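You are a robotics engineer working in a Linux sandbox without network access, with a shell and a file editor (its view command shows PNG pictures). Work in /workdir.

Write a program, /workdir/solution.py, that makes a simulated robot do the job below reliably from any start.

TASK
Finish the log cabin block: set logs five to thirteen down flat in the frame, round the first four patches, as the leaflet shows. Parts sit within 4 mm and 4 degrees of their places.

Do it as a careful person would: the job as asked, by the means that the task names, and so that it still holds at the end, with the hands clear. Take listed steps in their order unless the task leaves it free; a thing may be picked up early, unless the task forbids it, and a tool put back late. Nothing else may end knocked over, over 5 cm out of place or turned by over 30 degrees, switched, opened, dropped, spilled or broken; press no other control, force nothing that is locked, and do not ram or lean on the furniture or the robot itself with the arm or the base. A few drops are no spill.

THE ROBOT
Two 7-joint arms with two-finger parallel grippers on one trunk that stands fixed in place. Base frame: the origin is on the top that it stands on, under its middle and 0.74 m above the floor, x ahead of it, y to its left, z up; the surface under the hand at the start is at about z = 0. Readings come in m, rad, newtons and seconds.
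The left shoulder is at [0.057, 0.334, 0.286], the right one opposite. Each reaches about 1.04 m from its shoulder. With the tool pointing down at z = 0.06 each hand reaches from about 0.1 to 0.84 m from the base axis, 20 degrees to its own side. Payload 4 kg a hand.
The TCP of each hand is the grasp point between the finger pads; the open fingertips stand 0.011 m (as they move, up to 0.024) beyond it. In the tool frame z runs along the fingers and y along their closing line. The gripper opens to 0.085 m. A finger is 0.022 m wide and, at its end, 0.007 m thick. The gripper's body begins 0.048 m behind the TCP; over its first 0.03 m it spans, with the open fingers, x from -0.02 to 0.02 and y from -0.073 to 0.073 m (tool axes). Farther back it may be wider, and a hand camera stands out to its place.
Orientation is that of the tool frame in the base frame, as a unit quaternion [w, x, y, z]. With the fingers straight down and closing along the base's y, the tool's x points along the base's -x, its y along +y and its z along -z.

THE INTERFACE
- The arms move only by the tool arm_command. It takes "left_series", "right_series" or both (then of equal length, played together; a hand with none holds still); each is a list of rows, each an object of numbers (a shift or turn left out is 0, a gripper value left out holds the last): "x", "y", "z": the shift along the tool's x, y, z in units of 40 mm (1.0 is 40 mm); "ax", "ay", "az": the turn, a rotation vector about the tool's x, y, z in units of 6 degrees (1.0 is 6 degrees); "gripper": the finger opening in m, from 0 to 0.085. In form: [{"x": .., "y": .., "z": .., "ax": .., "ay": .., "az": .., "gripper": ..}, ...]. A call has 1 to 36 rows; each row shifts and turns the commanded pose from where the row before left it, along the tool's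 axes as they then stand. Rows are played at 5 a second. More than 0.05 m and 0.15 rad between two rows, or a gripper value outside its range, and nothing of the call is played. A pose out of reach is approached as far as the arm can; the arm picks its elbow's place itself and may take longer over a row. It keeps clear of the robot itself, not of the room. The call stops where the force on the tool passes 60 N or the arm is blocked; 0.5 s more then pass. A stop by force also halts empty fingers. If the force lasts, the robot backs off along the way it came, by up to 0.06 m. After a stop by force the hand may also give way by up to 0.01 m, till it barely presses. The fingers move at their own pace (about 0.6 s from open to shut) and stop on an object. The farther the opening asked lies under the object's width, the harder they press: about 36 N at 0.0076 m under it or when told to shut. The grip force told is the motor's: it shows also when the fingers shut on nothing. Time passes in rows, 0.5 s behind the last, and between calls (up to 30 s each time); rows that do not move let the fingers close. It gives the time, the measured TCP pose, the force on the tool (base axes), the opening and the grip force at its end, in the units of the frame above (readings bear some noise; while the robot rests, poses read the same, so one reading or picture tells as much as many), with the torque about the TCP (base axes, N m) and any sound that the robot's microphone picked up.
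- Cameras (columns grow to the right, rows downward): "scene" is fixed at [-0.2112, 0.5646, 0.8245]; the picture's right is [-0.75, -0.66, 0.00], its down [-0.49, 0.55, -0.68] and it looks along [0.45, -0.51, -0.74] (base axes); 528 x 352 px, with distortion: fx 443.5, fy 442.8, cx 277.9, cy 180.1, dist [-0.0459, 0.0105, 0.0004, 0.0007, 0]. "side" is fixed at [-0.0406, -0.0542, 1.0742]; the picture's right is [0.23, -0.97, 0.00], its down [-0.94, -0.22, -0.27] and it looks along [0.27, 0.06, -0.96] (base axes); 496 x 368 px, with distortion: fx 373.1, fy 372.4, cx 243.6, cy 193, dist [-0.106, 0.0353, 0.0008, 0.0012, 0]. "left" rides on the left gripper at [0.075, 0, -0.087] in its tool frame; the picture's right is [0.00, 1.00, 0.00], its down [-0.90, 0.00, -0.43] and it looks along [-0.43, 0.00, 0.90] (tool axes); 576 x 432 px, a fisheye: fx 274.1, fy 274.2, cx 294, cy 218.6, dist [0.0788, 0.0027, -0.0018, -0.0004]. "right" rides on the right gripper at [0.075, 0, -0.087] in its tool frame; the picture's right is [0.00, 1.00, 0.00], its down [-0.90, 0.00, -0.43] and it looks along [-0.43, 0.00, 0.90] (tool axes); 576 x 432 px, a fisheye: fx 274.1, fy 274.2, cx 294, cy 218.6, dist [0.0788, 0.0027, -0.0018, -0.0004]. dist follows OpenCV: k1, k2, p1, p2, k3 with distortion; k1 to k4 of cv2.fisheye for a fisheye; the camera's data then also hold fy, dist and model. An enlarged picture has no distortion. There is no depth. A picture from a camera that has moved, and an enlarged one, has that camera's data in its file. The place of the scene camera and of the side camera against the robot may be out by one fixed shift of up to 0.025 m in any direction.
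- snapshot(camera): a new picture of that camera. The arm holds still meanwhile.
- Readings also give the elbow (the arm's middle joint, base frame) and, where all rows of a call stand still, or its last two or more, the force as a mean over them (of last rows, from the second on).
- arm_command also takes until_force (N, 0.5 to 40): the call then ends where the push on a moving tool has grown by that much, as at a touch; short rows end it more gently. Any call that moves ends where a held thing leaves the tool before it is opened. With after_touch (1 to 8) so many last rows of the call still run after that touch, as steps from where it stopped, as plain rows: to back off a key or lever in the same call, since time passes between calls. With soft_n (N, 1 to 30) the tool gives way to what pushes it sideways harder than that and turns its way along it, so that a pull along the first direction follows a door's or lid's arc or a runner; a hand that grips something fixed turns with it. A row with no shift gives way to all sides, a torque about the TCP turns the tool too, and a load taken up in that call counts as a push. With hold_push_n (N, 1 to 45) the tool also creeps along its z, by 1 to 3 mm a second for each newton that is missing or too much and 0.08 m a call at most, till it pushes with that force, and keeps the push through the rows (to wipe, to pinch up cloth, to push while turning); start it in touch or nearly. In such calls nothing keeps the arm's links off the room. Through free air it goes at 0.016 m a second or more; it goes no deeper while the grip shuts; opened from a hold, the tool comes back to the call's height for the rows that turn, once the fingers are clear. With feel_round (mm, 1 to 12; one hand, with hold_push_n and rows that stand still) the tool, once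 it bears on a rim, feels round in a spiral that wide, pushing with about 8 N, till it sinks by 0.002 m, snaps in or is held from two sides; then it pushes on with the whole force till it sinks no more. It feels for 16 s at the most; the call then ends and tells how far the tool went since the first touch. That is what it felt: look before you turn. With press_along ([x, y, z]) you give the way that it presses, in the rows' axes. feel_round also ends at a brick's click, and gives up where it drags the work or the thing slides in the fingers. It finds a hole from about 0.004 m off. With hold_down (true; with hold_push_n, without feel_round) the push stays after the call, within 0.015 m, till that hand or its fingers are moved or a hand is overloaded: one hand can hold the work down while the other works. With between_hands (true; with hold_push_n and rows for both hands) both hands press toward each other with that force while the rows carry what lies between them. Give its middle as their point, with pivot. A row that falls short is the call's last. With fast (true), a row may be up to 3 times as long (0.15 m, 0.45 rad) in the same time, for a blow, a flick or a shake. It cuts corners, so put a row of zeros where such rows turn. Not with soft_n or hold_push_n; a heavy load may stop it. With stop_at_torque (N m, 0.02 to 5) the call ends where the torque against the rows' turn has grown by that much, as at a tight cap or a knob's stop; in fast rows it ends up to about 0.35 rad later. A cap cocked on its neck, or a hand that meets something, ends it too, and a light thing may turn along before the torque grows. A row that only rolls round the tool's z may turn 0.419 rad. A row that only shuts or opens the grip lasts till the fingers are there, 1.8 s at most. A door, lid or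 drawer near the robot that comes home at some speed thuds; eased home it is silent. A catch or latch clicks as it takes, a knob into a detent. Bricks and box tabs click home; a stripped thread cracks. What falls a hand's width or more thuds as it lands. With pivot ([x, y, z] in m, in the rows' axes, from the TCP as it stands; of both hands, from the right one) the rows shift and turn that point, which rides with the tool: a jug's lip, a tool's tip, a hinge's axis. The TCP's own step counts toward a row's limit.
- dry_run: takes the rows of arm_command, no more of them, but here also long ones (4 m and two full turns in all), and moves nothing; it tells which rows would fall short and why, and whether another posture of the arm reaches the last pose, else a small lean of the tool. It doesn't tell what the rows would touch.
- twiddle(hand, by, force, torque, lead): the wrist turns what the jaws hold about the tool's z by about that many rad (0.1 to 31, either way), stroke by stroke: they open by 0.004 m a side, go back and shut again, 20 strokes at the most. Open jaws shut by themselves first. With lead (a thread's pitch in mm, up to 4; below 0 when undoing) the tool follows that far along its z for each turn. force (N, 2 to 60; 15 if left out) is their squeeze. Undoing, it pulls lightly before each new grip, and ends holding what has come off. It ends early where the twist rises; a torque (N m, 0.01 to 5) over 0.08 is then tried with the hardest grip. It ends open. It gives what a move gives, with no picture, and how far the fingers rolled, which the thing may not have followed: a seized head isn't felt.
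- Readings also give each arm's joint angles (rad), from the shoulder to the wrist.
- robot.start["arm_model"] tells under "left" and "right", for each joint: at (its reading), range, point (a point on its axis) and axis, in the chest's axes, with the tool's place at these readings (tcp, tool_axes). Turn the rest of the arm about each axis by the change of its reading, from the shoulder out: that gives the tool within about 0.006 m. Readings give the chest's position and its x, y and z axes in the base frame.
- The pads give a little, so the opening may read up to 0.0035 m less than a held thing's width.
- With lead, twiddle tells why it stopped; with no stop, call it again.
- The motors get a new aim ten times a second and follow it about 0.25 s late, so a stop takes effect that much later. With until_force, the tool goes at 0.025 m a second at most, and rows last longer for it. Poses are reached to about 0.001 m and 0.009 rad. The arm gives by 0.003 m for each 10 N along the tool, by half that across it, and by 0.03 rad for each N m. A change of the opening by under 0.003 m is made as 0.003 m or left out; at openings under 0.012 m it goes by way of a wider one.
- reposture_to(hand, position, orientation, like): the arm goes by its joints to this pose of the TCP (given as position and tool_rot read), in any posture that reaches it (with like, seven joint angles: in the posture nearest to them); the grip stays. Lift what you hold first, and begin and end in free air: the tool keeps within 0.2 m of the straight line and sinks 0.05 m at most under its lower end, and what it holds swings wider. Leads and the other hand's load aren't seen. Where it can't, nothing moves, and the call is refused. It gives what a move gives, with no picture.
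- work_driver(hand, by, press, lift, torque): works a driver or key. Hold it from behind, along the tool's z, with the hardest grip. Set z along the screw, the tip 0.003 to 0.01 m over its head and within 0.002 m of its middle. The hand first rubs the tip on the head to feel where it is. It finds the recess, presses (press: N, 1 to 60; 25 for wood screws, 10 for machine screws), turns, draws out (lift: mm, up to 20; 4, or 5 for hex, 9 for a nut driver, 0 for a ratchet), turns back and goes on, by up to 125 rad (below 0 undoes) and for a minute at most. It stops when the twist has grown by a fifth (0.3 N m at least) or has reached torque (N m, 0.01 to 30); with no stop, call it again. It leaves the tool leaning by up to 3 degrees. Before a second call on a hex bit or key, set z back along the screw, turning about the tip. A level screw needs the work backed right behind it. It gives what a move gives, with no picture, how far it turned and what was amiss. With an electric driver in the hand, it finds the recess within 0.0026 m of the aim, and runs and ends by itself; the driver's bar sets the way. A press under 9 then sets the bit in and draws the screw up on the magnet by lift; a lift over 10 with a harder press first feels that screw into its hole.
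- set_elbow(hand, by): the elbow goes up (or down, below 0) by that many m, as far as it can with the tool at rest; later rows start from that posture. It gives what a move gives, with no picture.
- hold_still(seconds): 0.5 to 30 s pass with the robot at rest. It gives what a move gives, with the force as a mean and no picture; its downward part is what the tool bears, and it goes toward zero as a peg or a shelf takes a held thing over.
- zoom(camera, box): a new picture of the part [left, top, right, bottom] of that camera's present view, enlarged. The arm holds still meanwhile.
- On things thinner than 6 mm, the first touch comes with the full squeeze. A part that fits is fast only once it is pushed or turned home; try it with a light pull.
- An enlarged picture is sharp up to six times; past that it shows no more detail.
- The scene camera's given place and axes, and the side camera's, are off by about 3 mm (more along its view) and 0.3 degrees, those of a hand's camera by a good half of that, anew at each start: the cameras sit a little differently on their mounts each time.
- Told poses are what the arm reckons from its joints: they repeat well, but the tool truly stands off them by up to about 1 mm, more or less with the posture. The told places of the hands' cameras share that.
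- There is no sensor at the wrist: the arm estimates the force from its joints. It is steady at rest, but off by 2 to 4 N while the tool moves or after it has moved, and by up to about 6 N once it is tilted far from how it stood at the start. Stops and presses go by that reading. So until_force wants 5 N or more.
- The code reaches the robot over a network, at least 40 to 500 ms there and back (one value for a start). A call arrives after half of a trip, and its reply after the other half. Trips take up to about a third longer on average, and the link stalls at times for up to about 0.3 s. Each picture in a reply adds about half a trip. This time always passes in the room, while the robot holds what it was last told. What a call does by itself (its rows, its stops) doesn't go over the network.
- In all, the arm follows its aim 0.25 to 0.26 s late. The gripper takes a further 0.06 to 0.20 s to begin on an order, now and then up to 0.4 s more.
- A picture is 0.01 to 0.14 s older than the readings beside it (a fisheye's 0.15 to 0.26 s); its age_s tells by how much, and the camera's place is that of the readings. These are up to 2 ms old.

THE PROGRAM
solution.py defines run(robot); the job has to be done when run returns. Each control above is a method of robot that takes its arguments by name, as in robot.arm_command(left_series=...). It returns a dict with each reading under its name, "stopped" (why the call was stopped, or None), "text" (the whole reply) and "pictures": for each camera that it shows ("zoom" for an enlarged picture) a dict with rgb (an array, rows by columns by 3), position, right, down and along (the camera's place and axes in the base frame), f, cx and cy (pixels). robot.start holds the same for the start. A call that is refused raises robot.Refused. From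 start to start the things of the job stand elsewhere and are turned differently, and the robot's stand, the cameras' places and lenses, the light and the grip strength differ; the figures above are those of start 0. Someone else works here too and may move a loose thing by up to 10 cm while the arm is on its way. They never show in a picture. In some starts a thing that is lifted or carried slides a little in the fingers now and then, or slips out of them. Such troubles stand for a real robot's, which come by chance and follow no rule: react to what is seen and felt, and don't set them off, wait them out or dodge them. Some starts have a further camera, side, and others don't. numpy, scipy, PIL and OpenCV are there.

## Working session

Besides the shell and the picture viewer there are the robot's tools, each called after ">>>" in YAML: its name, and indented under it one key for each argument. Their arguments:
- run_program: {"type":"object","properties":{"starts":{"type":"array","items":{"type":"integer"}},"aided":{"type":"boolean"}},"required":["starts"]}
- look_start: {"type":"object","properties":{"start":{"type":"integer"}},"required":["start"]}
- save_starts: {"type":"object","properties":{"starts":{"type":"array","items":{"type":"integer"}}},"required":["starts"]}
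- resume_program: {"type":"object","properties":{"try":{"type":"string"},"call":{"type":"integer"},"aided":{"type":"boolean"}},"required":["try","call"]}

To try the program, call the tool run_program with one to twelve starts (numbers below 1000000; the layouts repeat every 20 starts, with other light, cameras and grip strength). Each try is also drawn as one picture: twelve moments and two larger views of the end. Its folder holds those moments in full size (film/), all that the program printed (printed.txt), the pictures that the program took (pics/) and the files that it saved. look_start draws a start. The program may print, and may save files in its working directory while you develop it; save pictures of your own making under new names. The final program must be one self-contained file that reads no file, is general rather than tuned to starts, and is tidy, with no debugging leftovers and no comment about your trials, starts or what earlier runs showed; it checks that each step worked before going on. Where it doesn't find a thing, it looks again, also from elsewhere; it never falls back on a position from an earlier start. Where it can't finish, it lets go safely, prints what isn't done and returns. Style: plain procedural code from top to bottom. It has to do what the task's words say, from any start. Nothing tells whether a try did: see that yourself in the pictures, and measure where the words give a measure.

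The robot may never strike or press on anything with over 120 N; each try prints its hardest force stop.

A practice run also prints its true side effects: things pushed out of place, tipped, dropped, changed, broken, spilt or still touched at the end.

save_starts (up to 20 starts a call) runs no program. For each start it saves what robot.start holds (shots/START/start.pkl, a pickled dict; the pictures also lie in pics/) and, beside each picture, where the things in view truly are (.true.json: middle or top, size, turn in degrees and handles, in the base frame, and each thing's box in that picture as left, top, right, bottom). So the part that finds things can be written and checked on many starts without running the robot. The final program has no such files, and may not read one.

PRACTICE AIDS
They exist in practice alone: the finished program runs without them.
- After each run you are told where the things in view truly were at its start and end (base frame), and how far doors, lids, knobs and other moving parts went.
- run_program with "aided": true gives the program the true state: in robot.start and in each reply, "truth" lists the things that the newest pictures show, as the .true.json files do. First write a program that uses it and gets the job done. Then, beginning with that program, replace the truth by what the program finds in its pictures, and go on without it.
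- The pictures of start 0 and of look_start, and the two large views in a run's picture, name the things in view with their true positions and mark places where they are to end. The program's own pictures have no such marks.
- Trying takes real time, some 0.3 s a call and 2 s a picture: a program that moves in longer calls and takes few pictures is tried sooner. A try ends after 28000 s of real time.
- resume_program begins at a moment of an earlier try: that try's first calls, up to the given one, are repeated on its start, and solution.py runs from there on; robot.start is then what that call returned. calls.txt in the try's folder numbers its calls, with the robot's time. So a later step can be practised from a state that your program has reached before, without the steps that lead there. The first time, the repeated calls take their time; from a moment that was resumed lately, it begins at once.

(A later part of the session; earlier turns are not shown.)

```bash
cd /workdir; ls; ls runs; cat lib.py; cat ex_base.py; cat kin.py
```

```text
ex_base.py
geo.npy
geo.py
kin.py
lib.py
mont.py
pics
runs
shots
solution.py
start0
t.py
tab.py
tab.txt
v
002_start1
003_start0
004_start0
005_start0
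006_start0
007_start12
008_start22
008_start23
008_start26
008_start29
008_start32
008_start35
import numpy as np, cv2, json, glob
from scipy.spatial.transform import Rotation as Rot
from scipy.ndimage import map_coordinates
np.set_printoptions(precision=4,suppress=True,linewidth=160)
def load(f):
    f=f.replace('.png','')
    d=json.load(open(f+'.json'))
    for k in('position','right','down','along','dist'):
        if k in d: d[k]=np.array(d[k],float)
    d['rgb']=cv2.imread(f+'.png')[:,:,::-1].copy()
    return d
def project(pic,P,corr=None):
    A=np.array([pic['right'],pic['down'],pic['along']])
    q=(np.asarray(P)-pic['position'])@A.T
    if corr is not None:
        q=(q-corr[:3])@Rot.from_rotvec(corr[3:6]).as_matrix()
    x,y,z=q[...,0],q[...,1],q[...,2]
    m=pic.get('model')
    if m=='fisheye':
        r=np.hypot(x,y)+1e-12; t=np.arctan2(r,z); k=pic['dist']
        d=t*(1+k[0]*t**2+k[1]*t**4+k[2]*t**6+k[3]*t**8)/r
        u,v=x*d,y*d
    else:
        u,v=x/z,y/z
        if m:
            k1,k2,p1,p2,k3=pic['dist']; r2=u*u+v*v; g=1+k1*r2+k2*r2**2+k3*r2**3
            u,v=u*g+2*p1*u*v+p2*(r2+2*u*u), v*g+p1*(r2+2*v*v)+2*p2*u*v
    return np.stack([pic['f']*u+pic['cx'],pic.get('fy',pic['f'])*v+pic['cy']],-1)
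def ortho(pic,c,yaw,half,z,res,corr=None):
    g=np.arange(-half,half,res)
    U,V=np.meshgrid(g,-g)
    P=np.stack([c[0]+U*np.cos(yaw)-V*np.sin(yaw),c[1]+U*np.sin(yaw)+V*np.cos(yaw),U*0+z],-1)
    uv=project(pic,P,corr).astype(np.float32)
    return cv2.remap(pic['rgb'],uv[...,0],uv[...,1],cv2.INTER_CUBIC)
import numpy as np, cv2, time, pickle
from scipy.spatial.transform import Rotation as Rot
np.set_printoptions(precision=4,suppress=True,linewidth=160)
def quat_R(q): return Rot.from_quat([q[1],q[2],q[3],q[0]]).as_matrix()
def down(yaw, pitch=0):
    return Rot.from_euler('z',yaw).as_matrix() @ Rot.from_euler('y',pitch).as_matrix()@ np.diag([-1.,1,-1])
def rows_to(p0,R0,p1,R1,grip=None,step=0.04,astep=0.14):
    rv=Rot.from_matrix(R0.T@R1).as_rotvec()
    n=max(1,int(np.ceil(max(np.linalg.norm(p1-p0)/step,np.linalg.norm(rv)/astep))))
    rows=[];R=R0
    for i in range(n):
        d=R.T@(p1-p0)/n/0.04; a=np.degrees(rv/n)/6
        r=dict(x=d[0],y=d[1],z=d[2],ax=a[0],ay=a[1],az=a[2])
        if grip is not None: r['gripper']=grip
        rows.append({k:float(v) for k,v in r.items()})
        R=R@Rot.from_rotvec(rv/n).as_matrix()
    return rows
class Ex:
    def __init__(s,robot): s.r=robot; s.s=robot.start; s.log=[]
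    def pose(s,h): return np.array(s.s[h+'_position']),quat_R(s.s[h+'_tool_rot'])
    def cmd(s,h,rows,**kw):
        s.s=s.r.arm_command(**{h+'_series':rows},**kw)
        if s.s['stopped']: print('  stopped',s.s['stopped'])
    def go(s,h,p,R,grip=None,step=0.04,hold=0,**kw):
        s.cmd(h,rows_to(*s.pose(h),np.array(p),R,grip,step)+[{'x':0.}]*hold,**kw)
        s.show(h,p,R)
    def show(s,h,p,R):
        a,b=s.pose(h)
        print(h,'t',s.s['clock'],'p',a,'err mm',(a-p)*1e3,'mrad',Rot.from_matrix(b@R.T).as_rotvec().round(4)*1e3,'F',s.s[h+'_force'],'w',s.s[h+'_width'],s.s[h+'_grasp_force'])
    def pic(s,h,box=None):
        r=s.r.snapshot(camera=h) if box is None else s.r.zoom(camera=h,box=box)
        p=list(r['pictures'].values())[0]
        s.log.append(dict(pic=p,hand=h,state={k:v for k,v in s.s.items() if k not in('pictures',)},truth=r.get('truth')))
        return p
    def save(s): pickle.dump(s.log,open('log.pkl','wb'))
class Ex2(Ex):
    def __init__(s,robot):
        super().__init__(robot); s.aim={h:Ex.pose(s,h) for h in('left','right')}
    def go(s,h,p,R,grip=None,step=0.04,hold=0,show=True,**kw):
        rows=rows_to(*s.aim[h],np.array(p),R,grip,step)+[{'x':0.}]*hold
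        for i in range(0,len(rows),36):
            s.cmd(h,rows[i:i+36],**kw)
            if s.s['stopped']: break
        s.aim[h]=s.pose(h) if s.s['stopped'] else (np.array(p),R)
        if show: s.show(h,p,R)
    def truth(s,n):
        return [t for t in s.s['truth'] if t['name']==n][0]
SIDE={'left':1,'right':-1}
def rz(a): return np.array([[np.cos(a),-np.sin(a),0],[np.sin(a),np.cos(a),0],[0,0,1]])
def ry(a): return np.array([[np.cos(a),0,np.sin(a)],[0,1,0],[-np.sin(a),0,np.cos(a)]])
U,F,Wl=0.4207,0.3144,0.3095
def ik(h,p,R):
    s=SIDE[h]; w=p-Wl*R[:,2]-[0.06,0.33*s,0.2858]; az=np.arctan2(w[1],w[0]); d=np.linalg.norm(w)
    q4=np.arccos((d*d-U*U-F*F)/(2*U*F)); q2=np.arccos(w[2]/d)-np.arctan2(F*np.sin(q4),U+F*np.cos(q4))
    a,b,c=Rot.from_matrix((rz(az)@ry(q2+q4)).T@R@rz(np.pi)).as_euler('ZYZ')
    return np.array([-s*az,q2,0,q4,s*a,b,s*c])
def tool(yaw,pitch=0): return rz(yaw)@np.diag([1.,-1,-1])@ry(pitch)
class Ex3(Ex2):
    def rep(s,h,p,R,show=True):
        p=np.array(p,float); q=ik(h,p,R); x,y,z,w=Rot.from_matrix(R).as_quat()
        try: s.s=s.r.reposture_to(hand=h,position=p.tolist(),orientation=[w,x,y,z],like=q.tolist())
        except s.r.Refused as ex: print('REFUSED',h,p,ex); return False
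        s.aim[h]=(p,R)
        if show: s.show(h,p,R); print('     dq',(np.array(s.s[h+'_joint angles'])-q).round(2),s.s['stopped'] or '')
        return True
import numpy as np,pickle
from scipy.spatial.transform import Rotation as Rot
np.set_printoptions(precision=4,suppress=True,linewidth=160)
def fk(m,q,chest=np.array([0,0,0.2858])):
    R=np.eye(3); t=np.zeros(3); pts=[];ax=[]
    for a,p,d in zip(m['axis'],m['point'],np.array(q)-m['at']):
        a=np.array(a)/np.linalg.norm(a); p=np.array(p)
        pts.append(R@p+t+chest); ax.append(R@a)
        S=Rot.from_rotvec(a*d).as_matrix()
        t=t+R@(p-S@p); R=R@S
    return R@np.array(m['tcp'])+t+chest, R@np.array(m['tool_axes']).T, np.array(pts), np.array(ax)
if __name__=='__main__':
  for s in range(20):
    d=pickle.load(open(f'shots/{s}/start.pkl','rb'))
    print(s,*[f"{np.round(d[h+'_joint angles'],1)} elb {np.round(d[h+'_elbow'],2)}" for h in('left','right')])
  for s in (0,12):
   d=pickle.load(open(f'shots/{s}/start.pkl','rb'))
   for h in('left','right'):
    p,R,pts,ax=fk(d['arm_model'][h],np.zeros(7))
    print(h,p,R.ravel()); 
    if s==0: print(np.hstack([pts,ax]))
```

```bash
cd /workdir; cat geo.py; cat solution.py | tail -60; cat mont.py
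```

```text
from lib import *
from scipy.optimize import least_squares
pics=[load(f) for f in sorted(glob.glob('runs/004_start0/pics/*zoom.png'))[2:]]
pics+=[load('runs/003_start0/pics/010_zoom'),load('runs/003_start0/pics/013_zoom')]
# params: cx cy yaw zf  a b c(lines) | zr in out | corr6 | floor half
names='cx cy yaw zf l1 l2 l3 zr rin rout zp p1 p2'.split()
x0=np.array([0.314,0.064,np.radians(-88),0.018,0.01905,0.0508,0.08255,0.025,0.1155,0.1315,0.034,0.0187,0.0505,0,0,0,0,0,0])
def segs(x):
    cx,cy,yaw,zf,a,b,c,zr,ri,ro,zp,p1,p2=x[:13]; e=0.11
    L=[((b,-b),(b,b)),((c,-c),(c,c)),((-b,-c),(-b,-b-.004)),((-c,-e),(-c,c)),((c,c),(c,e)),((-e,c),(c,c)),((-c,-c),(c,-c)),((c,-e),(c,-c)),((-c,b),(-b-.004,b)),((a+.01,b),(b,b)),((a+.01,-b),(b,-b))]
    S=[('line',(*p,zf),(*q,zf)) for p,q in L]
    for k in range(4):
        R=np.linalg.matrix_power(np.array([[0,-1],[1,0]]),k)
        S.append(('out',(*(R@[ro,-.11]),zr),(*(R@[ro,.11]),zr)))
        S.append(('in',(*(R@[ri,-.10]),zr),(*(R@[ri,.10]),zr)))
        S.append(('foot',(*(R@[ri,-.10]),zf),(*(R@[ri,.10]),zf)))
    return S
def W(x,p):
    p=np.array(p); c,s=np.cos(x[2]),np.sin(x[2])
    return np.stack([x[0]+c*p[...,0]-s*p[...,1],x[1]+s*p[...,0]+c*p[...,1],p[...,2]],-1)
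ts=np.linspace(.1,.9,12)[:,None]
x=x0.copy()
for it,rng in enumerate((7,4,3,3,3)):
    obs=[]
    for i,pic in enumerate(pics):
        g=cv2.GaussianBlur(pic['rgb'].astype(np.float32),(0,0),0.6)
        for j,(k,a,b) in enumerate(segs(x)):
            if it<2 and k!='line': continue
            P=W(x,np.array(a)*(1-ts)+np.array(b)*ts)
            mid=P.mean(0); outw=mid[:2]-x[:2]; outw/=np.linalg.norm(outw)
            camout=(pic['position'][:2]-mid[:2])@outw>0
            if k=='out' and camout: continue
            if k=='in' and not camout: continue
            if k=='foot' and camout: continue
            uv=project(pic,P,x[13:]); d=np.gradient(uv,axis=0); d/=np.linalg.norm(d,axis=1)[:,None]; n=d[:,::-1]*[1,-1]
            s=np.arange(-rng,rng+.01,.1)
            Q=uv[:,None]+n[:,None]*s[None,:,None]
            prof=np.stack([map_coordinates(g[...,c],[Q[...,1],Q[...,0]],order=3,mode='nearest') for c in range(3)],-1)
            sc=-prof.mean(-1) if k=='line' else np.linalg.norm(np.gradient(prof,axis=1),axis=-1)
            m=sc.argmax(1)
            for q in range(len(ts)):
                if 2<m[q]<len(s)-3 and 5<uv[q].min() and uv[q].max()<570: obs.append((i,j,q,Q[q,m[q]],n[q]))
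    def res(x):
        S=segs(x); U={}
        r=[]
        for i,j,q,p,n in obs:
            if (i,j) not in U: U[i,j]=project(pics[i],W(x,np.array(S[j][1])*(1-ts)+np.array(S[j][2])*ts),x[13:])
            r.append((U[i,j][q]-p)@n)
        return np.r_[r,(x-x0)[:13]*10,(x[13:16])/0.002*.3,x[16:]/0.003*.3]
    sol=least_squares(res,x,loss='soft_l1',f_scale=.3); x=sol.x
    print(len(obs),np.median(abs(sol.fun)),dict(zip(names,(x[:13]*1e3).round(2).tolist())),x[13:]*1e3)
r=sol.fun[:len(obs)];S=segs(x)
for i in range(len(pics)):
    print(i,[(S[j][0][0],round(float(np.median([r[k] for k,o in enumerate(obs) if o[0]==i and o[1]==j])),1)) for j in range(len(S)) if any(o[0]==i and o[1]==j for o in obs)])
ims=[ortho(p,x[:2],x[2],0.14,z,0.0004,x[13:]) for p,z in((pics[0],x[3]),(pics[2],0.034))]
cv2.imwrite('v/a.png',np.hstack(ims)[:,:,::-1]); np.save('geo.npy',x)
    def __init__(s,robot): s.r=robot; s.s=robot.start; s.log=[]
    def pose(s,h): return np.array(s.s[h+'_position']),quat_R(s.s[h+'_tool_rot'])
    def cmd(s,h,rows,**kw):
        s.s=s.r.arm_command(**{h+'_series':rows},**kw)
        if s.s['stopped']: print('  stopped',s.s['stopped'])
    def go(s,h,p,R,grip=None,step=0.04,hold=0,**kw):
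        s.cmd(h,rows_to(*s.pose(h),np.array(p),R,grip,step)+[{'x':0.}]*hold,**kw)
        s.show(h,p,R)
    def show(s,h,p,R):
        a,b=s.pose(h)
        print(h,'t',s.s['clock'],'p',a,'err mm',(a-p)*1e3,'mrad',Rot.from_matrix(b@R.T).as_rotvec().round(4)*1e3,'F',s.s[h+'_force'],'w',s.s[h+'_width'],s.s[h+'_grasp_force'])
    def pic(s,h,box=None):
        r=s.r.snapshot(camera=h) if box is None else s.r.zoom(camera=h,box=box)
        p=list(r['pictures'].values())[0]
        s.log.append(dict(pic=p,hand=h,state={k:v for k,v in s.s.items() if k not in('pictures',)},truth=r.get('truth')))
        return p
    def save(s): pickle.dump(s.log,open('log.pkl','wb'))
class Ex2(Ex):
    def __init__(s,robot):
        super().__init__(robot); s.aim={h:Ex.pose(s,h) for h in('left','right')}
    def go(s,h,p,R,grip=None,step=0.04,hold=0,show=True,**kw):
        rows=rows_to(*s.aim[h],np.array(p),R,grip,step)+[{'x':0.}]*hold
        for i in range(0,len(rows),36):
            s.cmd(h,rows[i:i+36],**kw)
            if s.s['stopped']: break
        s.aim[h]=s.pose(h) if s.s['stopped'] else (np.array(p),R)
        if show: s.show(h,p,R)
    def truth(s,n):
        return [t for t in s.s['truth'] if t['name']==n][0]
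SIDE={'left':1,'right':-1}
def rz(a): return np.array([[np.cos(a),-np.sin(a),0],[np.sin(a),np.cos(a),0],[0,0,1]])
def ry(a): return np.array([[np.cos(a),0,np.sin(a)],[0,1,0],[-np.sin(a),0,np.cos(a)]])
U,F,Wl=0.4207,0.3144,0.3095
def ik(h,p,R):
    s=SIDE[h]; w=p-Wl*R[:,2]-[0.06,0.33*s,0.2858]; az=np.arctan2(w[1],w[0]); d=np.linalg.norm(w)
    q4=np.arccos((d*d-U*U-F*F)/(2*U*F)); q2=np.arccos(w[2]/d)-np.arctan2(F*np.sin(q4),U+F*np.cos(q4))
    a,b,c=Rot.from_matrix((rz(az)@ry(q2+q4)).T@R@rz(np.pi)).as_euler('ZYZ')
    return np.array([-s*az,q2,0,q4,s*a,b,s*c])
def tool(yaw,pitch=0): return rz(yaw)@np.diag([1.,-1,-1])@ry(pitch)
class Ex3(Ex2):
    def rep(s,h,p,R,show=True):
        p=np.array(p,float); q=ik(h,p,R); x,y,z,w=Rot.from_matrix(R).as_quat()
        try: s.s=s.r.reposture_to(hand=h,position=p.tolist(),orientation=[w,x,y,z],like=q.tolist())
        except s.r.Refused as ex: print('REFUSED',h,p,ex); return False
        s.aim[h]=(p,R)
        if show: s.show(h,p,R); print('     dq',(np.array(s.s[h+'_joint angles'])-q).round(2),s.s['stopped'] or '')
        return True
def run(robot):
    e=Ex3(robot)
    T={t['name']:t for t in robot.start['truth']}
    for h,sg in SIDE.items():
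        e.rep(h,[0.34,0.30*sg,0.5],tool(sg*np.pi/2))
    for h,sg in SIDE.items(): e.pic(h)
    for h,sg in SIDE.items():
        e.rep(h,[0.25,0.12*sg,0.33],tool(0)); e.pic(h)
        c=np.array(([t for t in e.log[-1]['truth'] if t['name']=='block frame'] or [T['block frame']])[0]['centre'])*[1,1,0]
        for yaw in (-np.pi/2*sg,0,np.pi/2*sg):
            R=tool(yaw); e.rep(h,c+R[:,0]*0.0+[0,0,0.17],R); e.pic(h)
        e.rep(h,[0.34,0.30*sg,0.5],tool(sg*np.pi/2))
    e.save()
import cv2,numpy as np,sys
out,cols,scale=sys.argv[1],int(sys.argv[2]),float(sys.argv[3])
ims=[]
for f in sys.argv[4:]:
    im=cv2.imread(f); im=cv2.resize(im,None,fx=scale,fy=scale,interpolation=cv2.INTER_AREA if scale<1 else cv2.INTER_CUBIC)
    cv2.putText(im,f.split('/')[-1][:-4] if 'shots' not in f else f.split('/')[1],(4,14),0,.5,(0,255,255),1); ims.append(im)
H=max(i.shape[0] for i in ims);W=max(i.shape[1] for i in ims)
ims=[cv2.copyMakeBorder(i,0,H-i.shape[0],0,W-i.shape[1],0) for i in ims]
while len(ims)%cols: ims.append(ims[0]*0)
cv2.imwrite(out,np.vstack([np.hstack(ims[i:i+cols]) for i in range(0,len(ims),cols)]))
```

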